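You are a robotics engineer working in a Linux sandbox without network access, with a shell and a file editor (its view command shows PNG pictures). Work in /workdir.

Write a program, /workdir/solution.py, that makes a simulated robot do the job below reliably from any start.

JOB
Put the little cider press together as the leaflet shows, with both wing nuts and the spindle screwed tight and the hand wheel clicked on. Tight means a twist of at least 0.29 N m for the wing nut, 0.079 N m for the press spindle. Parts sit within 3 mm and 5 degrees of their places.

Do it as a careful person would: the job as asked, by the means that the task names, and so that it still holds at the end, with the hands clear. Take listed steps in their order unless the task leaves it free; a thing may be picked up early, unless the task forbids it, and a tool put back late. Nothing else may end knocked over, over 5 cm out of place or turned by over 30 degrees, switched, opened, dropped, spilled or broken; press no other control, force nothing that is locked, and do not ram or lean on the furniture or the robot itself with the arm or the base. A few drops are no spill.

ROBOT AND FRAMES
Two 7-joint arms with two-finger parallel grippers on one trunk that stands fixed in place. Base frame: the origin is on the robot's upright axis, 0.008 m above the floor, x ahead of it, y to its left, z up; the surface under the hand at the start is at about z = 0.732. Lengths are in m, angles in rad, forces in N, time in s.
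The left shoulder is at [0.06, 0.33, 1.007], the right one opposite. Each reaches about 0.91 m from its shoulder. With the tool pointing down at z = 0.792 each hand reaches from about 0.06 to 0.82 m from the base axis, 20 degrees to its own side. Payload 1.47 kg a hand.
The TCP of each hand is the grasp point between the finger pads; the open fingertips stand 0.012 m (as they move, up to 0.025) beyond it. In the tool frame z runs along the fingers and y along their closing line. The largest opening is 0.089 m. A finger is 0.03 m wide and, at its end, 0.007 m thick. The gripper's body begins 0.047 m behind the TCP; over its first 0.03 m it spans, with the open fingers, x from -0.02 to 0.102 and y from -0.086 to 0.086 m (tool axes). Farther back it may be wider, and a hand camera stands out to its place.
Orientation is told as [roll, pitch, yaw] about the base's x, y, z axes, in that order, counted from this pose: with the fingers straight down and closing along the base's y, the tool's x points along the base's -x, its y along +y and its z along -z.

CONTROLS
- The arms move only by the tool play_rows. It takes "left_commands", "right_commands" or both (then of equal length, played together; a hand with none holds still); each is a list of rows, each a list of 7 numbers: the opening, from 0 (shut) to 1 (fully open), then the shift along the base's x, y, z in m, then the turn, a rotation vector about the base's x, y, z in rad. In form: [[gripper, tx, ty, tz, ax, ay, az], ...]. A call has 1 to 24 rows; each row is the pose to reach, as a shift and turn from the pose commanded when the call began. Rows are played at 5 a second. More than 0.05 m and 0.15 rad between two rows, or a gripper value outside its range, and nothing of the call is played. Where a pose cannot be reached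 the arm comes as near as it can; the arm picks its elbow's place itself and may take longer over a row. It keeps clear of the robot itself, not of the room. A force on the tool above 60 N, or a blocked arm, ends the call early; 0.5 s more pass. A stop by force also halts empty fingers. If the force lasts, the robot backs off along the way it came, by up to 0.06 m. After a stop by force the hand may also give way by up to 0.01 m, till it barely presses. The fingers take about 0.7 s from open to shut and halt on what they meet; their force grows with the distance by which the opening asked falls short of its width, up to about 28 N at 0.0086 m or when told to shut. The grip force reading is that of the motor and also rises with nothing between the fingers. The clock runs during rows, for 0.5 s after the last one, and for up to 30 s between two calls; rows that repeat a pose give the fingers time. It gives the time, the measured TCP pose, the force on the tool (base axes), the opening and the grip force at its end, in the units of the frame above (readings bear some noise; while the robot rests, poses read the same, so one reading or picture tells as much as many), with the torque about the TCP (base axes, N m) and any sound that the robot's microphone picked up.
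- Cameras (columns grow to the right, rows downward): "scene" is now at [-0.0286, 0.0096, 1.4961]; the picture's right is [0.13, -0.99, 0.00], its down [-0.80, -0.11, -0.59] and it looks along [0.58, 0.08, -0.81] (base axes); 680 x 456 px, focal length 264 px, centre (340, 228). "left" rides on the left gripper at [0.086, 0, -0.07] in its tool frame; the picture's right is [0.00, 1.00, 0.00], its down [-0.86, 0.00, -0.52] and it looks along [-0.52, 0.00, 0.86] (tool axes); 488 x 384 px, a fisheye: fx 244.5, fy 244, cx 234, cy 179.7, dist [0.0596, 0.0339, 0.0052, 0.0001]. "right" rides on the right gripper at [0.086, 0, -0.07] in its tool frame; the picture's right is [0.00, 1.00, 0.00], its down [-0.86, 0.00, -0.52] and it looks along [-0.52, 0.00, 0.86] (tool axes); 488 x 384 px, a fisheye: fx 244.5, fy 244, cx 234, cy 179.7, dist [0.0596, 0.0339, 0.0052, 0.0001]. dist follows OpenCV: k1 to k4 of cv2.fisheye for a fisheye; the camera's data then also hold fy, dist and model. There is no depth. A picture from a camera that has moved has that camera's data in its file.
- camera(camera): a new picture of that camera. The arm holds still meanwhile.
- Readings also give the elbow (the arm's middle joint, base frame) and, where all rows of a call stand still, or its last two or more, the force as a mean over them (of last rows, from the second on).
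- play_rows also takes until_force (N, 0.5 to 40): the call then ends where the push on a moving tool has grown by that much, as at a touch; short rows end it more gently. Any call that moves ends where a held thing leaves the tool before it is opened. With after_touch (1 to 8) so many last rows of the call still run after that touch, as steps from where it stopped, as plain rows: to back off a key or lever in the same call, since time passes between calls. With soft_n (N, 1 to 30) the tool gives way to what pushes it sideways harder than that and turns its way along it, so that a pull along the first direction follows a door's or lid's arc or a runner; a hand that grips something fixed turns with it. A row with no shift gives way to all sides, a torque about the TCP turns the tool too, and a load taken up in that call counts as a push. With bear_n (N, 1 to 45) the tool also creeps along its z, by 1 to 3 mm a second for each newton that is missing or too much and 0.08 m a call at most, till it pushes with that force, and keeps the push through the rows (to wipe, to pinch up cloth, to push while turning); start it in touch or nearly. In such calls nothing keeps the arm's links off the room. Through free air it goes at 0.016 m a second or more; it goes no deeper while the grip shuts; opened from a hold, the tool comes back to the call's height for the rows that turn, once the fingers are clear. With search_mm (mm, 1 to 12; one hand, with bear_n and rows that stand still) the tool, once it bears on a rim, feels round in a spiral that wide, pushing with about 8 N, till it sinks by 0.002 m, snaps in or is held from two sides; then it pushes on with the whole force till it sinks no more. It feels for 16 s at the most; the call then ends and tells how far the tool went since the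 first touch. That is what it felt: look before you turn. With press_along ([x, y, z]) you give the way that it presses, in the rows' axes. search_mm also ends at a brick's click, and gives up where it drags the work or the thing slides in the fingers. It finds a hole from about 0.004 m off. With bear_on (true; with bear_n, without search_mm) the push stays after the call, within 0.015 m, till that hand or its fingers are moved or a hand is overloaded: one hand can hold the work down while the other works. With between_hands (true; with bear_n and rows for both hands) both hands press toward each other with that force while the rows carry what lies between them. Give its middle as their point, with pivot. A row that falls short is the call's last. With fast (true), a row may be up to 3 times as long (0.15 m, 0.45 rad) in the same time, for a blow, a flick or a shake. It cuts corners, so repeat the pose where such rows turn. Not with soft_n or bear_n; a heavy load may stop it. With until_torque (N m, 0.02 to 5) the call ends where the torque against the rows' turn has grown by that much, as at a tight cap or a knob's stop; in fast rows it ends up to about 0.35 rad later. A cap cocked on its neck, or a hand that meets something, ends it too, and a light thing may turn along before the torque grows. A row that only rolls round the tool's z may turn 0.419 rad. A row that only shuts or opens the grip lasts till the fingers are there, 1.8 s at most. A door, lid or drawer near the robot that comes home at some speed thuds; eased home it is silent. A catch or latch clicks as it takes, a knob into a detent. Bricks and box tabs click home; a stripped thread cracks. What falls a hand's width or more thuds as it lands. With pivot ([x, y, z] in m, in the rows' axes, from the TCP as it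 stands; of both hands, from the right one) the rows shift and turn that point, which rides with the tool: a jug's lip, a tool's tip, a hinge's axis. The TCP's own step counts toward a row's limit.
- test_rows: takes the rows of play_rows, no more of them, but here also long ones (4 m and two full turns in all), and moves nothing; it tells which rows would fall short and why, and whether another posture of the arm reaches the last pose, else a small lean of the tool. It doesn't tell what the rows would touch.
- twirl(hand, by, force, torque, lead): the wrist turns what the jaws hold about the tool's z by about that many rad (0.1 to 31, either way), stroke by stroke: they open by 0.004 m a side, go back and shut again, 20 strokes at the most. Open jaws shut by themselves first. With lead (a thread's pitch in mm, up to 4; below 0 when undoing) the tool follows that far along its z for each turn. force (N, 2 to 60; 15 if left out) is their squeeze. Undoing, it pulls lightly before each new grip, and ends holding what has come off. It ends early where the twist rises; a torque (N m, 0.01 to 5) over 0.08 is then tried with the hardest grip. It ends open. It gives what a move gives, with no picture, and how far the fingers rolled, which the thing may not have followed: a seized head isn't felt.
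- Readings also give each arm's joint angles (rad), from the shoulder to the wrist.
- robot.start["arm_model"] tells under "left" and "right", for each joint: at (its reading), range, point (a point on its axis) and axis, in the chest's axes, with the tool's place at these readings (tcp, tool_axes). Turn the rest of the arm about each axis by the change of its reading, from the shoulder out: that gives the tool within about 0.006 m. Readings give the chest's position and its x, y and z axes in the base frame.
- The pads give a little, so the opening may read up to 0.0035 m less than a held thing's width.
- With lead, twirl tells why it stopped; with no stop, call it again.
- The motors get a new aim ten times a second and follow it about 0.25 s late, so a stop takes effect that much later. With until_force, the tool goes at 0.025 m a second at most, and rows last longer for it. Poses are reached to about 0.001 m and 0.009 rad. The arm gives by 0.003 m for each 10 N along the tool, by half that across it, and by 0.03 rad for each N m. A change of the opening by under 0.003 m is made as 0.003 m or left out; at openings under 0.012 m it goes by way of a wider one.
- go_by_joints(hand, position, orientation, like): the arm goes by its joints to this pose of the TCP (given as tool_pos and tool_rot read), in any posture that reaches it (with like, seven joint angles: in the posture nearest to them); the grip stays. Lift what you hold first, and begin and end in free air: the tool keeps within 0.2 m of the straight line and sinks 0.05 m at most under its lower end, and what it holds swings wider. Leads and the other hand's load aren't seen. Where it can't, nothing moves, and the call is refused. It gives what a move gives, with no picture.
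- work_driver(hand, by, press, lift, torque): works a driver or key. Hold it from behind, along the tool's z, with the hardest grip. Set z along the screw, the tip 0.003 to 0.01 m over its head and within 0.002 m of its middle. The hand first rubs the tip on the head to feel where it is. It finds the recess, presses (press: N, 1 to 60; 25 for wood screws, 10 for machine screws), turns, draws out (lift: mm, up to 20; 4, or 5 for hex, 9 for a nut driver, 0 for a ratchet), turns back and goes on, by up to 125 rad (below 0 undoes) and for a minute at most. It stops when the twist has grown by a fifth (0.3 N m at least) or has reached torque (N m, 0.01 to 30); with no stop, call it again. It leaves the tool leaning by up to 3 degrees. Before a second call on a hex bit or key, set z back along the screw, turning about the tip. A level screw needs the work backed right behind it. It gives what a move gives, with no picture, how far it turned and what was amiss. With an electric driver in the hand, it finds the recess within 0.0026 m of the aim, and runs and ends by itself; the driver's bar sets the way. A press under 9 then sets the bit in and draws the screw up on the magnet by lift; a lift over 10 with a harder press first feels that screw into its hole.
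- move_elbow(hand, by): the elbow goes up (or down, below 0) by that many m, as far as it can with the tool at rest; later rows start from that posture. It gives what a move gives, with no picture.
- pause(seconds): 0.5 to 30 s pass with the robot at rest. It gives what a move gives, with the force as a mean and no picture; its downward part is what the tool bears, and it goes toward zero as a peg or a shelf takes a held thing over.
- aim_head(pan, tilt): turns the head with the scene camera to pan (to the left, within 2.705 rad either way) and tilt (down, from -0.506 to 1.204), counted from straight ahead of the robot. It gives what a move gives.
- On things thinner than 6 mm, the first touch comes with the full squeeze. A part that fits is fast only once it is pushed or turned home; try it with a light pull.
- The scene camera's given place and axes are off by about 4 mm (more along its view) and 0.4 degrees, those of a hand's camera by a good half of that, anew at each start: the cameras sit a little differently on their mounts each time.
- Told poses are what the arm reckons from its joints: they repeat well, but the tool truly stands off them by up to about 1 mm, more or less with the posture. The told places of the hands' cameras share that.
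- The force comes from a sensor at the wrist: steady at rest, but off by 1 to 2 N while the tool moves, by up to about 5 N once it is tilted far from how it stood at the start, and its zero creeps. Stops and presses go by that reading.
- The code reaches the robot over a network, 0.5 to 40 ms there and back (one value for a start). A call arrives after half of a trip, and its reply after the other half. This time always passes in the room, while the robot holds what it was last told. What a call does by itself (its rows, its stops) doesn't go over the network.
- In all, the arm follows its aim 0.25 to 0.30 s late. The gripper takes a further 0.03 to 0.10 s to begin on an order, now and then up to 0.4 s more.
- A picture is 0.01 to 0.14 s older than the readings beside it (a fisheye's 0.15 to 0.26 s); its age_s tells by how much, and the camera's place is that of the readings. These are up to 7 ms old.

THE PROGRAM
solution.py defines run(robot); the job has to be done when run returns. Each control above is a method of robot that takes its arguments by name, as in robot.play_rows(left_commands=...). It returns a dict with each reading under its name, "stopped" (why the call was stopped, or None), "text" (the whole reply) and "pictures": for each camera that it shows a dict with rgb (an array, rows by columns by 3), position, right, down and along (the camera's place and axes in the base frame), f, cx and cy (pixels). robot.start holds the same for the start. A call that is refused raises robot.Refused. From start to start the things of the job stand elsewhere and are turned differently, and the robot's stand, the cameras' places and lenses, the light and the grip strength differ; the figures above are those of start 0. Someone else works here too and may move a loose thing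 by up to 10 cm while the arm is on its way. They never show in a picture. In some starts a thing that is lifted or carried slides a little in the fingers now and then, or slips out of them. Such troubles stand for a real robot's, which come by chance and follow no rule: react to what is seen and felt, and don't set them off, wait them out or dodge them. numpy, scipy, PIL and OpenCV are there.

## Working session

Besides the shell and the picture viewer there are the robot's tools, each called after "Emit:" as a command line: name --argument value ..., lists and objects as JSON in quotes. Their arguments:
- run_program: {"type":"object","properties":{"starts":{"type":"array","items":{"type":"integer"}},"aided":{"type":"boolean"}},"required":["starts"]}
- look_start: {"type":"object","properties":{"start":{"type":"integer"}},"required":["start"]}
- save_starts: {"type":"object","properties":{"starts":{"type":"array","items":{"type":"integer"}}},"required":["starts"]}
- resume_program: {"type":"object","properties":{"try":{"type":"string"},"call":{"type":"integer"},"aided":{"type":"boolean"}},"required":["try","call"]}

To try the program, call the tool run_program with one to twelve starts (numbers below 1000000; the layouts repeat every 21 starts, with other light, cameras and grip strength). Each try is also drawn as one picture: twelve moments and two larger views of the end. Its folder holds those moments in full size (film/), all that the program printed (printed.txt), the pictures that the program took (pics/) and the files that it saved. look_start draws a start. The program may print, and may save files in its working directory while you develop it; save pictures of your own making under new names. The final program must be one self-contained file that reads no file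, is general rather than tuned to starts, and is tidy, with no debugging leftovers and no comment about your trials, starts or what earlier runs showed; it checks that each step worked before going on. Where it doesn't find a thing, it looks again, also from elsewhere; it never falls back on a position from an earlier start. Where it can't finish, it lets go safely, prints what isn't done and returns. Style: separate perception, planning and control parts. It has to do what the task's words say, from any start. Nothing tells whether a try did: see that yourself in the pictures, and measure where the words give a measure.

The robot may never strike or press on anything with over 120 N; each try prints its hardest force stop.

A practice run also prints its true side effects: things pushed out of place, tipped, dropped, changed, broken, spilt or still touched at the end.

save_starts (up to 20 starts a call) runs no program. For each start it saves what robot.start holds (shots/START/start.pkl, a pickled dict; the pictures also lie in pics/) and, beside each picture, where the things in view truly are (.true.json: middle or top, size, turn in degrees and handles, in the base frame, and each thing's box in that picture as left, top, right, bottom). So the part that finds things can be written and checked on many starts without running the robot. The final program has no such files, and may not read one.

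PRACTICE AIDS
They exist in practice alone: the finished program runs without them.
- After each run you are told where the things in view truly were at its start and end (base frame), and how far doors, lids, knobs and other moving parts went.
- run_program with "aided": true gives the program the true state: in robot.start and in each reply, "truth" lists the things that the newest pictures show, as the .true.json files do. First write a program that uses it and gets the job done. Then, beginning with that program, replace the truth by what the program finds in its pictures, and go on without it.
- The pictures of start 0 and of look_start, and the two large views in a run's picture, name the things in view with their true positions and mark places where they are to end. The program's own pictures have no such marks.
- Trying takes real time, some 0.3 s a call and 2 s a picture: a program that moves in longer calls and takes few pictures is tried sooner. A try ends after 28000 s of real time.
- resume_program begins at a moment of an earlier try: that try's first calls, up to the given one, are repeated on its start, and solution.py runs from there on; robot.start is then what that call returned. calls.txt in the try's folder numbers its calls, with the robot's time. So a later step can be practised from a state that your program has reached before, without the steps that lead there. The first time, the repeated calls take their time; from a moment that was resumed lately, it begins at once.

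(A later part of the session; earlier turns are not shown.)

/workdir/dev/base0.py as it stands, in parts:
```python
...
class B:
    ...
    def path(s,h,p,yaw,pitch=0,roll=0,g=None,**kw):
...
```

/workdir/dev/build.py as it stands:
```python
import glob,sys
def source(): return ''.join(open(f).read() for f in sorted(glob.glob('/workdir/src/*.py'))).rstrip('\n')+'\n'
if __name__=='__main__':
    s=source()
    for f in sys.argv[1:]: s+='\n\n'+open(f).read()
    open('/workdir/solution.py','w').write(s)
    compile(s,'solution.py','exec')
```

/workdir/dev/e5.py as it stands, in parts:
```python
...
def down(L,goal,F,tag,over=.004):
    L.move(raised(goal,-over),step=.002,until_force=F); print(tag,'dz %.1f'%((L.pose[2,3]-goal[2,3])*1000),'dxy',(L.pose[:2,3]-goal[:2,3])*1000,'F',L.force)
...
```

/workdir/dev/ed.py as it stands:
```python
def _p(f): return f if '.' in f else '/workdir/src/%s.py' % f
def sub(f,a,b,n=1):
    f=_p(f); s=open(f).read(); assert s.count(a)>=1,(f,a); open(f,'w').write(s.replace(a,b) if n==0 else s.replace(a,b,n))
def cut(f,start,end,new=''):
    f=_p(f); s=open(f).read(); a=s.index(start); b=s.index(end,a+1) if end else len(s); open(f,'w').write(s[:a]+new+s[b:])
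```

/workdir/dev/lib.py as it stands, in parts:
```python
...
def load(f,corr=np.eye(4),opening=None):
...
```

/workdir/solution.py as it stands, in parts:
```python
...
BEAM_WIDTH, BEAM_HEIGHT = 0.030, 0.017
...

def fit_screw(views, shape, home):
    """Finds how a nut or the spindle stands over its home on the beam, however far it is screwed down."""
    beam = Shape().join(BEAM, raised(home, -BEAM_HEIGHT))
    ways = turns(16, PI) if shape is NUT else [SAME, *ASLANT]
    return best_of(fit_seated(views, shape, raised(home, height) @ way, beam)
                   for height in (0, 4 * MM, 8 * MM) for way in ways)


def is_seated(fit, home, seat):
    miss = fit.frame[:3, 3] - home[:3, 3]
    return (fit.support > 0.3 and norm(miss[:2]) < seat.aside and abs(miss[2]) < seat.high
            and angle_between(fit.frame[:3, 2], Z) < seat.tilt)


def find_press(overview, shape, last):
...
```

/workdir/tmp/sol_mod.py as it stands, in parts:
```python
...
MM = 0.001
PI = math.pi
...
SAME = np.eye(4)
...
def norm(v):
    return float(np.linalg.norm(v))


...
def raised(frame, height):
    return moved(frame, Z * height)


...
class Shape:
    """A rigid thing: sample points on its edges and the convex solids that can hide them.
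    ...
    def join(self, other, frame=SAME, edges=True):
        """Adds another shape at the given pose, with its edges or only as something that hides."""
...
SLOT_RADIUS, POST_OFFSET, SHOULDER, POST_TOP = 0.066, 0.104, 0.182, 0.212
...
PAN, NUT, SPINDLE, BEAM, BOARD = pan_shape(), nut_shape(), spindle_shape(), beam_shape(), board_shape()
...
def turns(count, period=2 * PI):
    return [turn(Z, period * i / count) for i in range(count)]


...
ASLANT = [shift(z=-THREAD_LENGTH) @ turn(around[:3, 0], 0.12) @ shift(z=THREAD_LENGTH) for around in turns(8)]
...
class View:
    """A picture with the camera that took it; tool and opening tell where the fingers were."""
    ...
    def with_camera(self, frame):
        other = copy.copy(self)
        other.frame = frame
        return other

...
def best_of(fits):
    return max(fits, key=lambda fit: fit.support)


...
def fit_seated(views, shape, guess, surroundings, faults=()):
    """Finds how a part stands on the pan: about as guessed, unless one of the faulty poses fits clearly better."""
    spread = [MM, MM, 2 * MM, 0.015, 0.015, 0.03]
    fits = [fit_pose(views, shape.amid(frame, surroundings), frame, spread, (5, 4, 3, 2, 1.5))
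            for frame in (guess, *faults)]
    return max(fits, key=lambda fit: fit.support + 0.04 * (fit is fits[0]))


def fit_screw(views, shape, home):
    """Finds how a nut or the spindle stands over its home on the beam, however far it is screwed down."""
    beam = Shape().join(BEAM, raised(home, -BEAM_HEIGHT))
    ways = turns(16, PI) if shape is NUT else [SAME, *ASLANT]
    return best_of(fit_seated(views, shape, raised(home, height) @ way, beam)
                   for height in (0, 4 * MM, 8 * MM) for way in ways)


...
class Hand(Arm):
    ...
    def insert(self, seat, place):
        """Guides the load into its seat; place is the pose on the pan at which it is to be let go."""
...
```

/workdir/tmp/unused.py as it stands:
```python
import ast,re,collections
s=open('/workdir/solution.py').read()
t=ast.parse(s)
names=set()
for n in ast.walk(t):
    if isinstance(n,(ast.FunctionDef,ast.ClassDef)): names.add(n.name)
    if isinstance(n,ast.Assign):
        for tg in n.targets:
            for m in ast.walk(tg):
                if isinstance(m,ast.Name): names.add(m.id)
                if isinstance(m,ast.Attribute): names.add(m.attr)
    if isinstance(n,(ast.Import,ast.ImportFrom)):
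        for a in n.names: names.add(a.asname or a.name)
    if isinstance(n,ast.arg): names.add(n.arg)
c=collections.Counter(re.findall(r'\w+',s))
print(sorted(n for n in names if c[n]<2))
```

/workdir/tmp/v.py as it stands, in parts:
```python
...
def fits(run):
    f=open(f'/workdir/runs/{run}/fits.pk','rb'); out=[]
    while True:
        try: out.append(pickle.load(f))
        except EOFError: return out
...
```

View /workdir/tmp/a.png

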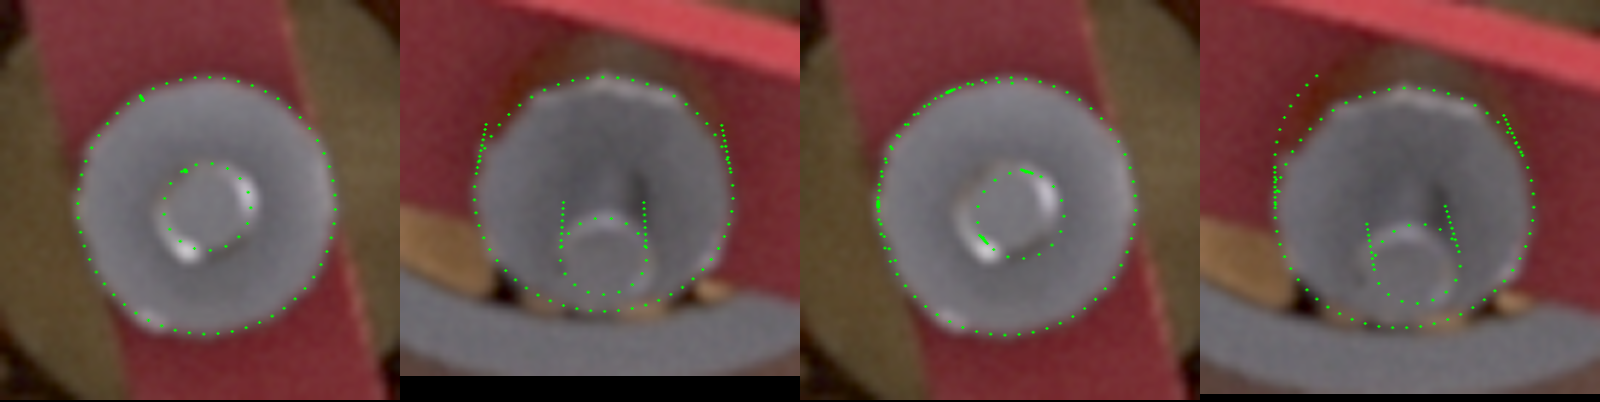

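```bash
cd /workdir && python3 - <<'EOF'
import sys; sys.path.insert(0,'dev')
from ed import *
sub('50_search','''    ways = turns(16, PI) if shape is NUT else [SAME, *ASLANT]
    return best_of(fit_seated(views, shape, raised(home, height) @ way, beam)
                   for height in (0, 4 * MM, 8 * MM) for way in ways)
''','''    guesses = [raised(home, height) for height in (0, 4 * MM, 8 * MM)]
    if shape is NUT:
        guesses = [guess @ around for guess in guesses for around in turns(16, PI)]
    else:
        guesses += [guesses[-1] @ slant for slant in ASLANT]
    return best_of(fit_seated(views, shape, guess, beam) for guess in guesses)
''')
EOF
cat > tmp/t70.py <<'EOF'
import sys; sys.path.insert(0,'/workdir/tmp'); sys.path.insert(0,'/workdir/dev')
from lib import *
def recs(f):
    with open(f,'rb') as h:
        while True:
            try: yield pickle.load(h)
            except EOFError: return
def vw(run,tag):
    d=pickle.load(open(f'{run}/{tag}.pkl','rb')); return View(d['picture'],SAME,d['tool'],d['opening']).with_camera(d['frame'])
rows=[]
for run in sorted(glob.glob('/workdir/runs/04[1-9]_*')+glob.glob('/workdir/runs/05[23]_*')):
    if not os.path.exists(run+'/fits.pk'): continue
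    pan=None
    for r in [r for r in recs(run+'/fits.pk') if r[0] in('fit_screw','fit_press','fit_seated')]:
        if r[0]=='fit_press': pan=r[4]; continue
        if pan is None or not all(os.path.exists(f'{run}/{t}.pkl') for t in r[1]): continue
        sp=norm((r[3]-pan)[:2,3])<.02
        if r[0]=='fit_seated':
            if not sp or abs((r[3]-pan)[2,3]-SPINDLE_SEAT.frame[2,3])>.001: continue
            f=fit_seated([vw(run,t) for t in r[1]],SPINDLE,r[3],Shape().join(BEAM,raised(pan,SHOULDER)),[r[3]@w for w in SPINDLE_SEAT.faults]); sp=2
        else: f=fit_screw([vw(run,t) for t in r[1]],SPINDLE if sp else NUT,r[3])
        rows.append((sp,len(r[1]),r[5],f.support,(r[4]-r[3])[2,3]*1000,(f.frame-r[3])[2,3]*1000))
        if abs(rows[-1][-1]-rows[-1][-2])>1.5: print(run[-12:],r[1],np.array(rows[-1]))
rows=np.array(rows)
for sp in (0,1,2):
    for n in (1,2):
        s=rows[(rows[:,0]==sp)&(rows[:,1]==n)]
        if len(s): print(['nut','spindle','confirm'][sp],n,len(s),*np.percentile(s[:,2:],[0,50,100],axis=0).T)
EOF
python3 tmp/t70.py
```

```text
041_start119 ['v0981r', 'v0983r'] [ 1.    2.    0.59  0.61 -0.9   1.27]
041_start121 ['v0956l', 'v0958l'] [ 2.    2.    0.49  0.55 -6.26 -9.99]
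041_start123 ['v0890r', 'v0892r'] [ 1.    2.    0.53  0.55 -0.57  2.19]
042_start109 ['v0948r', 'v0950r'] [ 1.    2.    0.52  0.55 -1.18  1.85]
042_start112 ['v0820r'] [1.   1.   0.53 0.6  8.98 4.53]
044_start110 ['v0350r', 'v0354r'] [ 2.    2.    0.52  0.59 -6.43 -9.33]
044_start112 ['v0384r', 'v0388r'] [ 2.    2.    0.36  0.56  1.67 -9.49]
044_start116 ['v0375r', 'v0377r'] [ 2.    2.    0.48  0.56 -6.98 -9.8 ]
048_start152 ['v0576r', 'v0578r'] [  2.     2.     0.57   0.59 -10.46  -8.33]
049_start152 ['v0661r', 'v0663r'] [ 2.    2.    0.6   0.61 -9.5  -6.99]
049_start154 ['v1370l', 'v1372l'] [ 1.    2.    0.52  0.59 -0.9   2.21]
049_start162 ['v0989r', 'v0991r'] [ 2.    2.    0.5   0.61 -9.89 -8.19]
053_start184 ['v0066l', 'v0068l'] [ 1.    2.    0.57  0.54 -0.23  1.96]
nut 1 86 [0.41 0.55 0.72] [0.41 0.55 0.72] [3.28 6.54 8.63] [3.28 6.54 8.63]
nut 2 86 [0.47 0.58 0.7 ] [0.47 0.58 0.7 ] [-2.28 -0.72  0.69] [-2.28 -0.72  0.69]
spindle 1 58 [0.38 0.52 0.64] [0.43 0.57 0.72] [-1.43  8.65 10.01] [-1.4   8.65 10.01]
spindle 2 54 [0.45 0.56 0.64] [0.45 0.57 0.64] [-2.21 -0.76  1.15] [-2.25 -0.65  2.21]
confirm 2 72 [0.36 0.55 0.7 ] [0.44 0.59 0.69] [-10.46  -0.1    1.67] [-10.63  -0.23   1.66]
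```

```bash
cd /workdir && python3 - <<'EOF'
import sys; sys.path.insert(0,'dev')
from ed import *
cut('50_search','def fit_screw(','def is_seated(','''def fit_screw(views, shape, home):
    """Finds how a nut or the spindle stands over its home on the beam, however far it is screwed down.

    Until its thread has taken, the spindle may also lean in its hole.
    """
    beam = Shape().join(BEAM, raised(home, -BEAM_HEIGHT))
    fit = best_of(fit_seated(views, shape, raised(home, height) @ around, beam)
                  for height in (0, 4 * MM, 8 * MM) for around in turns(16 if shape is NUT else 1, PI))
    if shape is SPINDLE and fit.support < 0.35:
        return fit_seated(views, shape, fit.frame, beam, [raised(home, 8 * MM) @ slant for slant in ASLANT])
    return fit


''')
EOF
python3 tmp/t70.py | grep -v "\[ 2\. "; (cd tmp; python3 t71.py | sed -n 3p); python3 dev/build.py && awk 'length>120' solution.py | wc -l && python3 tmp/unused.py && diff solution.py tmp/solution_050.py; cp solution.py tmp/solution_054.py; rm -rf tmp/src_054; cp -r src tmp/src_054
```

```text
048_start152 ['v0576r', 'v0578r'] [  2.     2.     0.57   0.59 -10.46  -8.33]
nut 1 86 [0.41 0.55 0.72] [0.41 0.55 0.72] [3.28 6.54 8.63] [3.28 6.54 8.63]
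nut 2 86 [0.47 0.58 0.7 ] [0.47 0.58 0.7 ] [-2.28 -0.72  0.69] [-2.28 -0.72  0.69]
spindle 1 58 [0.38 0.52 0.64] [0.43 0.57 0.72] [-1.43  8.65 10.01] [-1.4   8.68 10.01]
spindle 2 54 [0.45 0.56 0.64] [0.45 0.57 0.64] [-2.21 -0.76  1.15] [-2.25 -0.81  0.72]
confirm 2 72 [0.36 0.55 0.7 ] [0.44 0.59 0.69] [-10.46  -0.1    1.67] [-10.63  -0.23   1.66]
0.5563196319990252 130 [-3.05 -0.1   8.89]
0
[]
568d567
< ASLANT = [shift(z=-THREAD_LENGTH) @ turn(around[:3, 0], 0.12) @ shift(z=THREAD_LENGTH) for around in turns(8)]
576,577c575,576
< SPINDLE_SEAT = Seat("spindle", shift(z=BEAM_TOP + 0.009), 24, 0.022, beyond=-6 * MM, fall=0.006, aside=5.5 * MM,
<                     tilt=0.18, faults=[shift(z=-0.009), *ASLANT])
---
> SPINDLE_SEAT = Seat("spindle", shift(z=BEAM_TOP + 0.009), 24, 0.022, beyond=-6 * MM, fall=0.006, tilt=0.125,
>                     faults=[shift(z=-0.009)])
960,969c959,961
<     """Finds how a nut or the spindle stands over its home on the beam, however far it is screwed down.
< 
<     Until its thread has taken, the spindle may also lean in its hole.
<     """
<     beam = Shape().join(BEAM, raised(home, -BEAM_HEIGHT))
<     fit = best_of(fit_seated(views, shape, raised(home, height) @ around, beam)
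<                   for height in (0, 4 * MM, 8 * MM) for around in turns(16 if shape is NUT else 1, PI))
<     if shape is SPINDLE and fit.support < 0.35:
<         return fit_seated(views, shape, fit.frame, beam, [raised(home, 8 * MM) @ slant for slant in ASLANT])
<     return fit
---
>     """Finds how a nut or the spindle stands over its home on the beam, however far it is screwed down."""
>     return best_of(fit_seated(views, shape, raised(home, height) @ around, Shape())
>                    for height in (0, 4 * MM, 8 * MM) for around in turns(16 if shape is NUT else 1, PI))
2616,2618d2607
<         def look_around():
<             layout.follow_screw(self.working.look_at((layout.pan @ foot)[:3, 3], 0.18, 2), part, foot)
< 
2622,2625c2611
<             try:
<                 layout.follow_screw([hand.look()], part, foot)
<             except Surprise:
<                 look_around()
---
>             layout.follow_screw([hand.look()], part, foot)
2627c2613
<             hand.travel(raised(tool, HOVER), thread.opening)
---
>             hand.travel(raised(tool, HOVER))
2630c2616
<         look_around()
---
>         layout.follow_screw(self.working.look_at((layout.pan @ foot)[:3, 3], 0.18, 2), part, foot)
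```

Emit:
run_program --starts '[194,195,196,197,198,199,200,201,202,203,204,205]'

```text
start 194: the program ran to its end; ended at 1304 s after 638 calls; force stops 0; side effects: none; picture: runs/054_start194/film.png
truly, at the start (base frame, m): press pan middle [0.653, 0.019, 0.84], turned -82.0 degrees; oak stave middle [0.629, 0.418, 0.794], turned -67.0 degrees; oak stave middle [0.681, 0.44, 0.794], turned -67.0 degrees; oak stave middle [0.646, 0.379, 0.794], turned -67.0 degrees; oak stave middle [0.697, 0.401, 0.794], turned -67.0 degrees; oak stave middle [0.662, 0.34, 0.794], turned -67.0 degrees; oak stave middle [0.714, 0.362, 0.794], turned -67.0 degrees; oak stave middle [0.678, 0.302, 0.794], turned -67.0 degrees; oak stave middle [0.73, 0.323, 0.794], turned -67.0 degrees; oak stave middle [0.695, 0.263, 0.794], turned -67.0 degrees; oak stave middle [0.746, 0.285, 0.794], turned -67.0 degrees; oak stave middle [0.711, 0.224, 0.794], turned -67.0 degrees; oak stave middle [0.762, 0.246, 0.794], turned -67.0 degrees; drain plate middle [0.361, 0.418, 0.744], turned 26.0 degrees; basket hoop middle [0.393, 0.194, 0.744], turned 97.0 degrees; press ram middle [0.717, -0.175, 0.793], turned -80.0 degrees
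truly, at the end (base frame, m): press pan middle [0.539, 0.038, 0.84], turned -82.0 degrees; oak stave middle [0.525, 0.1, 0.814], turned -67.0 degrees; oak stave middle [0.498, 0.079, 0.814], turned -37.0 degrees; oak stave middle [0.559, 0.104, 0.814], turned -97.0 degrees; oak stave middle [0.51, -0.013, 0.814], turned -127.0 degrees; oak stave middle [0.542, -0.026, 0.814], turned -97.0 degrees; oak stave middle [0.603, 0.0, 0.814], turned -37.0 degrees; oak stave middle [0.577, -0.021, 0.814], turned -67.0 degrees; oak stave middle [0.612, 0.065, 0.814], turned 23.0 degrees; oak stave middle [0.591, 0.092, 0.814], turned -127.0 degrees; oak stave middle [0.49, 0.014, 0.814], turned -157.0 degrees; oak stave middle [0.485, 0.047, 0.814], turned -7.0 degrees; oak stave middle [0.616, 0.031, 0.814], turned -7.0 degrees; drain plate middle [0.551, 0.04, 0.774], turned -11.0 degrees; basket hoop middle [0.55, 0.038, 0.856], turned 91.0 degrees; press ram middle [0.551, 0.039, 0.829], turned -73.0 degrees
Trouble: no free way leads there.
Trouble: no free way leads there.
Trouble: no free way leads there.
Trouble: no free way leads there.
Trouble: no free way leads there.
Trouble: no free way leads there.
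Trouble: no free way leads there.
Trouble: no free way leads there.
Trouble: no free way leads there.
Trouble: no free way leads there.
Trouble: no free way leads there.
Trouble: no free way leads there.
Trouble: no free way leads there.
Trouble: no free way leads there.
Trouble: no free way leads there.
Not done: screwing the nut tight; mounting the spindle; screwing the spindle tight; mounting the wheel; clicking the wheel on.

start 195: the program ran to its end; ended at 2371 s after 1179 calls; force stops 0; side effects: none; picture: runs/054_start195/film.png
truly, at the start (base frame, m): press pan middle [0.577, 0.092, 0.841], turned -93.0 degrees; oak stave middle [0.732, 0.463, 0.795], turned -97.0 degrees; oak stave middle [0.787, 0.456, 0.795], turned -97.0 degrees; oak stave middle [0.727, 0.422, 0.795], turned -97.0 degrees; oak stave middle [0.782, 0.415, 0.795], turned -97.0 degrees; oak stave middle [0.721, 0.38, 0.795], turned -97.0 degrees; oak stave middle [0.777, 0.373, 0.795], turned -97.0 degrees; oak stave middle [0.716, 0.338, 0.795], turned -97.0 degrees; oak stave middle [0.771, 0.331, 0.795], turned -97.0 degrees; oak stave middle [0.711, 0.297, 0.795], turned -97.0 degrees; oak stave middle [0.766, 0.29, 0.795], turned -97.0 degrees; oak stave middle [0.705, 0.255, 0.795], turned -97.0 degrees; oak stave middle [0.761, 0.248, 0.795], turned -97.0 degrees; drain plate middle [0.625, 0.574, 0.745], turned -79.0 degrees; basket hoop middle [0.497, 0.341, 0.745], turned -111.0 degrees; press ram middle [0.596, -0.128, 0.794], turned -87.0 degrees
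truly, at the end (base frame, m): press pan middle [0.481, 0.031, 0.841], turned -94.0 degrees; oak stave middle [0.542, 0.074, 0.815], turned -139.0 degrees; oak stave middle [0.555, 0.008, 0.815], turned -19.0 degrees; oak stave middle [0.45, 0.08, 0.815], turned 131.0 degrees; oak stave middle [0.429, 0.018, 0.815], turned -169.0 degrees; oak stave middle [0.506, -0.034, 0.815], turned 101.0 degrees; oak stave middle [0.557, 0.043, 0.815], turned -169.0 degrees; oak stave middle [0.472, -0.032, 0.815], turned -109.0 degrees; oak stave middle [0.431, 0.051, 0.815], turned -19.0 degrees; oak stave middle [0.514, 0.092, 0.815], turned 71.0 degrees; oak stave middle [0.537, -0.02, 0.815], turned 131.0 degrees; oak stave middle [0.48, 0.095, 0.815], turned -78.0 degrees; oak stave middle [0.443, -0.013, 0.815], turned -140.0 degrees; basket hoop middle [0.494, 0.03, 0.857], turned -100.0 degrees; press ram middle [0.492, 0.03, 0.83], turned -91.0 degrees; press crossbar middle [0.493, 0.03, 0.924], turned -94.0 degrees
Trouble: the stave has slipped out of the fingers.
Trouble: the stave is not where it was.
Trouble: the nut is not where it was.
Trouble: the nut is not where it was.
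The cider press is put together.

start 196: the program ran to its end; ended at 1975 s after 981 calls; force stops 0; side effects: none; picture: runs/054_start196/film.png
truly, at the start (base frame, m): press pan middle [0.601, 0.14, 0.848], turned -87.0 degrees; oak stave middle [0.68, 0.531, 0.802], turned -96.0 degrees; oak stave middle [0.735, 0.525, 0.802], turned -96.0 degrees; oak stave middle [0.675, 0.489, 0.802], turned -96.0 degrees; oak stave middle [0.731, 0.483, 0.802], turned -96.0 degrees; oak stave middle [0.67, 0.448, 0.802], turned -96.0 degrees; oak stave middle [0.726, 0.442, 0.802], turned -96.0 degrees; oak stave middle [0.666, 0.406, 0.802], turned -96.0 degrees; oak stave middle [0.721, 0.4, 0.802], turned -96.0 degrees; oak stave middle [0.661, 0.364, 0.802], turned -96.0 degrees; oak stave middle [0.717, 0.358, 0.802], turned -96.0 degrees; oak stave middle [0.656, 0.323, 0.802], turned -96.0 degrees; oak stave middle [0.712, 0.316, 0.802], turned -96.0 degrees; drain plate middle [0.522, 0.624, 0.752], turned -9.0 degrees; basket hoop middle [0.497, 0.401, 0.752], turned -55.0 degrees; press ram middle [0.634, -0.059, 0.801], turned -92.0 degrees
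truly, at the end (base frame, m): press pan middle [0.442, 0.081, 0.848], turned -89.0 degrees; oak stave middle [0.408, 0.033, 0.822], turned -134.0 degrees; oak stave middle [0.518, 0.066, 0.822], turned -14.0 degrees; oak stave middle [0.406, 0.127, 0.822], turned 136.0 degrees; oak stave middle [0.39, 0.063, 0.822], turned -164.0 degrees; oak stave middle [0.473, 0.018, 0.822], turned -74.0 degrees; oak stave middle [0.517, 0.1, 0.822], turned 17.0 degrees; oak stave middle [0.439, 0.017, 0.822], turned -104.0 degrees; oak stave middle [0.39, 0.097, 0.822], turned -14.0 degrees; oak stave middle [0.47, 0.145, 0.822], turned -104.0 degrees; oak stave middle [0.502, 0.036, 0.822], turned -44.0 degrees; oak stave middle [0.436, 0.144, 0.822], turned -74.0 degrees; oak stave middle [0.499, 0.128, 0.822], turned -134.0 degrees; basket hoop middle [0.454, 0.081, 0.864], turned -68.0 degrees; press ram middle [0.454, 0.08, 0.837], turned -90.0 degrees; press crossbar middle [0.453, 0.081, 0.931], turned -89.0 degrees
The cider press is put together.

start 197: the program ran to its end; ended at 1840 s after 873 calls; force stops 0; side effects: none; picture: runs/054_start197/film.png
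truly, at the start (base frame, m): press pan middle [0.509, -0.037, 0.851], turned 86.0 degrees; oak stave middle [0.706, 0.342, 0.805], turned -97.0 degrees; oak stave middle [0.761, 0.336, 0.805], turned -97.0 degrees; oak stave middle [0.701, 0.301, 0.805], turned -97.0 degrees; oak stave middle [0.756, 0.294, 0.805], turned -97.0 degrees; oak stave middle [0.696, 0.259, 0.805], turned -97.0 degrees; oak stave middle [0.752, 0.252, 0.805], turned -97.0 degrees; oak stave middle [0.691, 0.217, 0.805], turned -97.0 degrees; oak stave middle [0.747, 0.211, 0.805], turned -97.0 degrees; oak stave middle [0.686, 0.175, 0.805], turned -97.0 degrees; oak stave middle [0.742, 0.169, 0.805], turned -97.0 degrees; oak stave middle [0.682, 0.134, 0.805], turned -97.0 degrees; oak stave middle [0.737, 0.127, 0.805], turned -97.0 degrees; drain plate middle [0.435, 0.396, 0.755], turned -81.0 degrees; basket hoop middle [0.526, 0.204, 0.755], turned -92.0 degrees; press ram middle [0.609, -0.243, 0.804], turned -93.0 degrees
truly, at the end (base frame, m): press pan middle [0.509, -0.037, 0.851], turned 86.0 degrees; oak stave middle [0.454, 0.013, 0.825], turned 131.0 degrees; oak stave middle [0.433, -0.049, 0.825], turned 11.0 degrees; oak stave middle [0.477, -0.1, 0.825], turned -109.0 degrees; oak stave middle [0.436, -0.015, 0.825], turned -19.0 degrees; oak stave middle [0.485, 0.028, 0.825], turned -78.0 degrees; oak stave middle [0.449, -0.08, 0.825], turned -139.0 degrees; oak stave middle [0.519, 0.026, 0.825], turned -109.0 degrees; oak stave middle [0.542, -0.086, 0.825], turned 132.0 degrees; oak stave middle [0.511, -0.101, 0.825], turned 101.0 degrees; oak stave middle [0.563, -0.023, 0.825], turned 11.0 degrees; oak stave middle [0.547, 0.007, 0.825], turned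 -138.0 degrees; oak stave middle [0.561, -0.058, 0.825], turned -19.0 degrees; drain plate middle [0.498, -0.036, 0.785], turned -84.0 degrees; basket hoop middle [0.498, -0.037, 0.867], turned -81.0 degrees; press ram middle [0.498, -0.037, 0.84], turned -97.0 degrees
The cider press is put together.

start 198: the program ran to its end; ended at 2114 s after 1027 calls; force stops 0; side effects: none; picture: runs/054_start198/film.png
truly, at the start (base frame, m): press pan middle [0.607, 0.048, 0.838], turned -85.0 degrees; oak stave middle [0.674, 0.478, 0.792], turned -91.0 degrees; oak stave middle [0.73, 0.478, 0.792], turned -91.0 degrees; oak stave middle [0.673, 0.436, 0.792], turned -91.0 degrees; oak stave middle [0.729, 0.436, 0.792], turned -91.0 degrees; oak stave middle [0.673, 0.394, 0.792], turned -91.0 degrees; oak stave middle [0.729, 0.394, 0.792], turned -91.0 degrees; oak stave middle [0.672, 0.352, 0.792], turned -91.0 degrees; oak stave middle [0.728, 0.352, 0.792], turned -91.0 degrees; oak stave middle [0.671, 0.31, 0.792], turned -91.0 degrees; oak stave middle [0.727, 0.31, 0.792], turned -91.0 degrees; oak stave middle [0.671, 0.268, 0.792], turned -91.0 degrees; oak stave middle [0.727, 0.268, 0.792], turned -91.0 degrees; drain plate middle [0.362, 0.476, 0.742], turned -66.0 degrees; basket hoop middle [0.469, 0.292, 0.742], turned -179.0 degrees; press ram middle [0.644, -0.147, 0.791], turned -83.0 degrees
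truly, at the end (base frame, m): press pan middle [0.513, 0.023, 0.838], turned -85.0 degrees; oak stave middle [0.567, 0.074, 0.812], turned -131.0 degrees; oak stave middle [0.589, 0.012, 0.812], turned -10.0 degrees; oak stave middle [0.474, 0.067, 0.812], turned 140.0 degrees; oak stave middle [0.462, 0.003, 0.812], turned -161.0 degrees; oak stave middle [0.547, -0.038, 0.812], turned -71.0 degrees; oak stave middle [0.587, 0.046, 0.812], turned -160.0 degrees; oak stave middle [0.537, 0.089, 0.812], turned -100.0 degrees; oak stave middle [0.575, -0.018, 0.812], turned -40.0 degrees; oak stave middle [0.503, 0.086, 0.812], turned -70.0 degrees; oak stave middle [0.481, -0.026, 0.812], turned -131.0 degrees; oak stave middle [0.513, -0.04, 0.812], turned -101.0 degrees; oak stave middle [0.459, 0.036, 0.812], turned -10.0 degrees; basket hoop middle [0.524, 0.024, 0.854], turned 170.0 degrees; press ram middle [0.524, 0.023, 0.827], turned -78.0 degrees; press crossbar middle [0.524, 0.024, 0.921], turned 94.0 degrees
Trouble: the stave has slipped out of the fingers.
Trouble: the nut has slipped out of the fingers.
Trouble: the nut is not where it was.
The cider press is put together.

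start 199: the program ran to its end; ended at 1833 s after 887 calls; force stops 0; side effects: none; picture: runs/054_start199/film.png
truly, at the start (base frame, m): press pan middle [0.585, 0.089, 0.842], turned -93.0 degrees; oak stave middle [0.673, 0.478, 0.796], turned -93.0 degrees; oak stave middle [0.729, 0.475, 0.796], turned -93.0 degrees; oak stave middle [0.671, 0.436, 0.796], turned -93.0 degrees; oak stave middle [0.727, 0.433, 0.796], turned -93.0 degrees; oak stave middle [0.669, 0.394, 0.796], turned -93.0 degrees; oak stave middle [0.725, 0.391, 0.796], turned -93.0 degrees; oak stave middle [0.667, 0.352, 0.796], turned -93.0 degrees; oak stave middle [0.723, 0.349, 0.796], turned -93.0 degrees; oak stave middle [0.665, 0.31, 0.796], turned -93.0 degrees; oak stave middle [0.721, 0.307, 0.796], turned -93.0 degrees; oak stave middle [0.663, 0.268, 0.796], turned -93.0 degrees; oak stave middle [0.719, 0.265, 0.796], turned -93.0 degrees; drain plate middle [0.544, 0.519, 0.746], turned 159.0 degrees; basket hoop middle [0.532, 0.324, 0.746], turned -90.0 degrees; press ram middle [0.378, -0.192, 0.795], turned 63.0 degrees
truly, at the end (base frame, m): press pan middle [0.494, 0.013, 0.842], turned -93.0 degrees; oak stave middle [0.554, 0.056, 0.816], turned -138.0 degrees; oak stave middle [0.568, -0.007, 0.816], turned -18.0 degrees; oak stave middle [0.461, 0.062, 0.816], turned 132.0 degrees; oak stave middle [0.44, -0.001, 0.816], turned -168.0 degrees; oak stave middle [0.519, -0.051, 0.816], turned -78.0 degrees; oak stave middle [0.57, 0.026, 0.816], turned -168.0 degrees; oak stave middle [0.485, -0.05, 0.816], turned -108.0 degrees; oak stave middle [0.442, 0.033, 0.816], turned -18.0 degrees; oak stave middle [0.491, 0.077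, 0.816], turned -78.0 degrees; oak stave middle [0.456, -0.031, 0.816], turned -138.0 degrees; oak stave middle [0.526, 0.076, 0.816], turned -108.0 degrees; oak stave middle [0.549, -0.036, 0.816], turned -48.0 degrees; drain plate middle [0.505, 0.013, 0.776], turned 156.0 degrees; basket hoop middle [0.505, 0.013, 0.858], turned -78.0 degrees; press ram middle [0.504, 0.014, 0.831], turned 60.0 degrees
The cider press is put together.

start 200: the program ran to its end; ended at 1852 s after 903 calls; force stops 0; side effects: none; picture: runs/054_start200/film.png
truly, at the start (base frame, m): press pan middle [0.672, 0.052, 0.856], turned -91.0 degrees; oak stave middle [0.64, 0.467, 0.81], turned -74.0 degrees; oak stave middle [0.694, 0.482, 0.81], turned -74.0 degrees; oak stave middle [0.651, 0.426, 0.81], turned -74.0 degrees; oak stave middle [0.705, 0.442, 0.81], turned -74.0 degrees; oak stave middle [0.663, 0.386, 0.81], turned -74.0 degrees; oak stave middle [0.717, 0.401, 0.81], turned -74.0 degrees; oak stave middle [0.675, 0.346, 0.81], turned -74.0 degrees; oak stave middle [0.728, 0.361, 0.81], turned -74.0 degrees; oak stave middle [0.686, 0.305, 0.81], turned -74.0 degrees; oak stave middle [0.74, 0.321, 0.81], turned -74.0 degrees; oak stave middle [0.698, 0.265, 0.81], turned -74.0 degrees; oak stave middle [0.751, 0.28, 0.81], turned -74.0 degrees; drain plate middle [0.478, 0.49, 0.76], turned -110.0 degrees; basket hoop middle [0.492, 0.288, 0.76], turned -8.0 degrees; press ram middle [0.677, -0.172, 0.809], turned -84.0 degrees
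truly, at the end (base frame, m): press pan middle [0.449, 0.045, 0.856], turned -89.0 degrees; oak stave middle [0.443, 0.108, 0.83], turned -74.0 degrees; oak stave middle [0.414, -0.003, 0.83], turned -134.0 degrees; oak stave middle [0.477, 0.108, 0.83], turned -104.0 degrees; oak stave middle [0.507, -0.001, 0.83], turned -44.0 degrees; oak stave middle [0.444, -0.019, 0.83], turned -104.0 degrees; oak stave middle [0.396, 0.061, 0.83], turned -14.0 degrees; oak stave middle [0.478, -0.019, 0.83], turned -75.0 degrees; oak stave middle [0.524, 0.062, 0.83], turned 16.0 degrees; oak stave middle [0.413, 0.091, 0.83], turned -44.0 degrees; oak stave middle [0.397, 0.027, 0.83], turned -165.0 degrees; oak stave middle [0.506, 0.091, 0.83], turned -134.0 degrees; oak stave middle [0.525, 0.028, 0.83], turned -14.0 degrees; basket hoop middle [0.461, 0.045, 0.872], turned -23.0 degrees; press ram middle [0.46, 0.044, 0.845], turned -84.0 degrees; press crossbar middle [0.46, 0.045, 0.939], turned -89.0 degrees
The cider press is put together.

start 201: the program ran to its end; ended at 2217 s after 1133 calls; force stops 0; side effects: none; picture: runs/054_start201/film.png
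truly, at the start (base frame, m): press pan middle [0.683, 0.095, 0.842], turned -83.0 degrees; oak stave middle [0.688, 0.487, 0.796], turned -81.0 degrees; oak stave middle [0.743, 0.495, 0.796], turned -81.0 degrees; oak stave middle [0.695, 0.445, 0.796], turned -81.0 degrees; oak stave middle [0.75, 0.454, 0.796], turned -81.0 degrees; oak stave middle [0.701, 0.404, 0.796], turned -81.0 degrees; oak stave middle [0.757, 0.413, 0.796], turned -81.0 degrees; oak stave middle [0.708, 0.362, 0.796], turned -81.0 degrees; oak stave middle [0.763, 0.371, 0.796], turned -81.0 degrees; oak stave middle [0.715, 0.321, 0.796], turned -81.0 degrees; oak stave middle [0.77, 0.33, 0.796], turned -81.0 degrees; oak stave middle [0.721, 0.279, 0.796], turned -81.0 degrees; oak stave middle [0.777, 0.288, 0.796], turned -81.0 degrees; drain plate middle [0.475, 0.541, 0.746], turned -10.0 degrees; basket hoop middle [0.557, 0.365, 0.747], turned -78.0 degrees; press ram middle [0.715, -0.108, 0.795], turned -76.0 degrees
truly, at the end (base frame, m): press pan middle [0.456, 0.061, 0.842], turned -85.0 degrees; oak stave middle [0.456, -0.003, 0.817], turned -100.0 degrees; oak stave middle [0.403, 0.073, 0.817], turned -11.0 degrees; oak stave middle [0.446, 0.123, 0.816], turned -71.0 degrees; oak stave middle [0.425, 0.011, 0.817], turned -131.0 degrees; oak stave middle [0.48, 0.127, 0.816], turned -101.0 degrees; oak stave middle [0.518, 0.019, 0.816], turned 140.0 degrees; oak stave middle [0.489, 0.0, 0.817], turned 110.0 degrees; oak stave middle [0.53, 0.083, 0.816], turned 19.0 degrees; oak stave middle [0.417, 0.104, 0.816], turned -40.0 degrees; oak stave middle [0.406, 0.039, 0.817], turned -160.0 degrees; oak stave middle [0.51, 0.111, 0.816], turned -130.0 degrees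; oak stave middle [0.533, 0.05, 0.816], turned -10.0 degrees; basket hoop middle [0.468, 0.062, 0.859], turned -87.0 degrees; press ram middle [0.468, 0.062, 0.831], turned -72.0 degrees; press crossbar middle [0.467, 0.061, 0.925], turned -85.0 degrees
Trouble: the nut is not where it was.
Trouble: the nut has slipped out of the fingers.
Trouble: the nut is not to be found.
Trouble: the nut is not to be found.
Trouble: the nut is not to be found.
Not done: mounting the nut; screwing the nut tight; mounting the spindle; screwing the spindle tight; mounting the wheel; clicking the wheel on.

start 202: the program ran to its end; ended at 1876 s after 929 calls; force stops 0; side effects: none; picture: runs/054_start202/film.png
truly, at the start (base frame, m): press pan middle [0.615, 0.051, 0.852], turned 107.0 degrees; oak stave middle [0.647, 0.486, 0.806], turned -73.0 degrees; oak stave middle [0.7, 0.501, 0.806], turned -73.0 degrees; oak stave middle [0.659, 0.445, 0.806], turned -73.0 degrees; oak stave middle [0.712, 0.461, 0.806], turned -73.0 degrees; oak stave middle [0.671, 0.405, 0.806], turned -73.0 degrees; oak stave middle [0.724, 0.421, 0.806], turned -73.0 degrees; oak stave middle [0.683, 0.365, 0.806], turned -73.0 degrees; oak stave middle [0.736, 0.381, 0.806], turned -73.0 degrees; oak stave middle [0.694, 0.325, 0.806], turned -73.0 degrees; oak stave middle [0.748, 0.34, 0.806], turned -73.0 degrees; oak stave middle [0.706, 0.284, 0.806], turned -73.0 degrees; oak stave middle [0.76, 0.3, 0.806], turned -73.0 degrees; drain plate middle [0.392, 0.418, 0.756], turned -145.0 degrees; basket hoop middle [0.556, 0.278, 0.757], turned -79.0 degrees; press ram middle [0.717, -0.149, 0.805], turned -76.0 degrees
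truly, at the end (base frame, m): press pan middle [0.515, 0.043, 0.852], turned 108.0 degrees; oak stave middle [0.467, 0.094, 0.826], turned -57.0 degrees; oak stave middle [0.474, -0.019, 0.826], turned -117.0 degrees; oak stave middle [0.5, 0.105, 0.826], turned -87.0 degrees; oak stave middle [0.562, 0.01, 0.826], turned -27.0 degrees; oak stave middle [0.508, -0.026, 0.826], turned -87.0 degrees; oak stave middle [0.438, 0.035, 0.826], turned 3.0 degrees; oak stave middle [0.54, -0.015, 0.826], turned -57.0 degrees; oak stave middle [0.559, 0.075, 0.826], turned -147.0 degrees; oak stave middle [0.445, 0.069, 0.826], turned 154.0 degrees; oak stave middle [0.449, 0.004, 0.826], turned -147.0 degrees; oak stave middle [0.534, 0.098, 0.826], turned -117.0 degrees; oak stave middle [0.569, 0.043, 0.826], turned 3.0 degrees; basket hoop middle [0.503, 0.039, 0.869], turned -74.0 degrees; press ram middle [0.503, 0.039, 0.841], turned -88.0 degrees; press crossbar middle [0.504, 0.04, 0.935], turned 108.0 degrees
The cider press is put together.

start 203: the program ran to its end; ended at 2027 s after 992 calls; force stops 0; side effects: none; picture: runs/054_start203/film.png
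truly, at the start (base frame, m): press pan middle [0.64, 0.038, 0.839], turned -83.0 degrees; oak stave middle [0.634, 0.447, 0.793], turned -68.0 degrees; oak stave middle [0.685, 0.468, 0.793], turned -68.0 degrees; oak stave middle [0.649, 0.408, 0.793], turned -68.0 degrees; oak stave middle [0.701, 0.429, 0.793], turned -68.0 degrees; oak stave middle [0.665, 0.369, 0.793], turned -68.0 degrees; oak stave middle [0.717, 0.39, 0.793], turned -68.0 degrees; oak stave middle [0.681, 0.33, 0.793], turned -68.0 degrees; oak stave middle [0.733, 0.351, 0.793], turned -68.0 degrees; oak stave middle [0.696, 0.291, 0.793], turned -68.0 degrees; oak stave middle [0.748, 0.312, 0.793], turned -68.0 degrees; oak stave middle [0.712, 0.252, 0.793], turned -68.0 degrees; oak stave middle [0.764, 0.273, 0.793], turned -68.0 degrees; drain plate middle [0.361, 0.414, 0.743], turned 94.0 degrees; basket hoop middle [0.493, 0.27, 0.744], turned 105.0 degrees; press ram middle [0.781, -0.159, 0.792], turned -4.0 degrees
truly, at the end (base frame, m): press pan middle [0.501, 0.017, 0.839], turned -84.0 degrees; oak stave middle [0.49, 0.08, 0.813], turned -69.0 degrees; oak stave middle [0.555, 0.069, 0.813], turned -130.0 degrees; oak stave middle [0.471, -0.034, 0.813], turned -129.0 degrees; oak stave middle [0.502, -0.047, 0.813], turned -99.0 degrees; oak stave middle [0.448, 0.028, 0.813], turned -9.0 degrees; oak stave middle [0.536, -0.044, 0.813], turned -69.0 degrees; oak stave middle [0.574, 0.042, 0.813], turned 21.0 degrees; oak stave middle [0.461, 0.059, 0.813], turned -39.0 degrees; oak stave middle [0.451, -0.006, 0.813], turned -159.0 degrees; oak stave middle [0.564, -0.024, 0.813], turned -39.0 degrees; oak stave middle [0.577, 0.007, 0.813], turned -9.0 degrees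; basket hoop middle [0.513, 0.018, 0.856], turned 95.0 degrees; press ram middle [0.512, 0.017, 0.828], turned -29.0 degrees; press crossbar middle [0.512, 0.018, 0.922], turned -84.0 degrees; wing nut middle [0.502, 0.121, 0.943], turned 25.0 degrees
Trouble: the nut has slipped out of the fingers.
Trouble: the spindle has slipped out of the fingers.
The cider press is put together.

start 204: the program ran to its end; ended at 1788 s after 891 calls; force stops 0; side effects: none; picture: runs/054_start204/film.png
truly, at the start (base frame, m): press pan middle [0.593, -0.01, 0.845], turned -92.0 degrees; oak stave middle [0.689, 0.394, 0.799], turned -88.0 degrees; oak stave middle [0.745, 0.396, 0.799], turned -88.0 degrees; oak stave middle [0.691, 0.352, 0.799], turned -88.0 degrees; oak stave middle [0.747, 0.354, 0.799], turned -88.0 degrees; oak stave middle [0.693, 0.31, 0.799], turned -88.0 degrees; oak stave middle [0.749, 0.312, 0.799], turned -88.0 degrees; oak stave middle [0.694, 0.268, 0.799], turned -88.0 degrees; oak stave middle [0.75, 0.27, 0.799], turned -88.0 degrees; oak stave middle [0.696, 0.226, 0.799], turned -88.0 degrees; oak stave middle [0.752, 0.228, 0.799], turned -88.0 degrees; oak stave middle [0.697, 0.184, 0.799], turned -88.0 degrees; oak stave middle [0.753, 0.186, 0.799], turned -88.0 degrees; drain plate middle [0.471, 0.425, 0.749], turned 73.0 degrees; basket hoop middle [0.546, 0.224, 0.749], turned -92.0 degrees; press ram middle [0.659, -0.215, 0.798], turned -96.0 degrees
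truly, at the end (base frame, m): press pan middle [0.496, -0.016, 0.845], turned -92.0 degrees; oak stave middle [0.488, -0.08, 0.819], turned -107.0 degrees; oak stave middle [0.444, 0.002, 0.819], turned -16.0 degrees; oak stave middle [0.492, 0.047, 0.819], turned -77.0 degrees; oak stave middle [0.459, -0.061, 0.819], turned -137.0 degrees; oak stave middle [0.526, 0.046, 0.819], turned -107.0 degrees; oak stave middle [0.552, -0.064, 0.819], turned -47.0 degrees; oak stave middle [0.522, -0.081, 0.819], turned -77.0 degrees; oak stave middle [0.572, -0.002, 0.819], turned -167.0 degrees; oak stave middle [0.462, 0.031, 0.819], turned -47.0 degrees; oak stave middle [0.444, -0.032, 0.819], turned 13.0 degrees; oak stave middle [0.556, 0.028, 0.819], turned -137.0 degrees; oak stave middle [0.571, -0.036, 0.819], turned -17.0 degrees; drain plate middle [0.508, -0.017, 0.779], turned 26.0 degrees; basket hoop middle [0.507, -0.016, 0.861], turned -80.0 degrees; press ram middle [0.507, -0.017, 0.834], turned -97.0 degrees
The cider press is put together.

start 205: the program ran to its end; ended at 2011 s after 962 calls; force stops 0; side effects: none; picture: runs/054_start205/film.png
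truly, at the start (base frame, m): press pan middle [0.568, 0.156, 0.848], turned -88.0 degrees; oak stave middle [0.662, 0.545, 0.802], turned -81.0 degrees; oak stave middle [0.718, 0.554, 0.802], turned -81.0 degrees; oak stave middle [0.669, 0.503, 0.802], turned -81.0 degrees; oak stave middle [0.724, 0.512, 0.802], turned -81.0 degrees; oak stave middle [0.676, 0.462, 0.802], turned -81.0 degrees; oak stave middle [0.731, 0.471, 0.802], turned -81.0 degrees; oak stave middle [0.683, 0.421, 0.802], turned -81.0 degrees; oak stave middle [0.738, 0.429, 0.802], turned -81.0 degrees; oak stave middle [0.689, 0.379, 0.802], turned -81.0 degrees; oak stave middle [0.744, 0.388, 0.802], turned -81.0 degrees; oak stave middle [0.696, 0.338, 0.802], turned -81.0 degrees; oak stave middle [0.751, 0.346, 0.802], turned -81.0 degrees; drain plate middle [0.539, 0.605, 0.752], turned -154.0 degrees; basket hoop middle [0.47, 0.426, 0.752], turned 101.0 degrees; press ram middle [0.625, -0.041, 0.801], turned -88.0 degrees
truly, at the end (base frame, m): press pan middle [0.44, 0.082, 0.848], turned -88.0 degrees; oak stave middle [0.497, 0.13, 0.822], turned -134.0 degrees; oak stave middle [0.515, 0.067, 0.822], turned 166.0 degrees; oak stave middle [0.47, 0.019, 0.822], turned -74.0 degrees; oak stave middle [0.514, 0.101, 0.822], turned -163.0 degrees; oak stave middle [0.467, 0.146, 0.822], turned -104.0 degrees; oak stave middle [0.499, 0.037, 0.822], turned -43.0 degrees; oak stave middle [0.433, 0.145, 0.822], turned -74.0 degrees; oak stave middle [0.405, 0.035, 0.822], turned -134.0 degrees; oak stave middle [0.436, 0.018, 0.822], turned -103.0 degrees; oak stave middle [0.387, 0.098, 0.822], turned -14.0 degrees; oak stave middle [0.404, 0.128, 0.822], turned -44.0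 degrees; oak stave middle [0.388, 0.063, 0.822], turned -163.0 degrees; basket hoop middle [0.45, 0.081, 0.864], turned 88.0 degrees; press ram middle [0.451, 0.082, 0.837], turned -86.0 degrees; press crossbar middle [0.451, 0.083, 0.931], turned 92.0 degrees
The cider press is put together.
```

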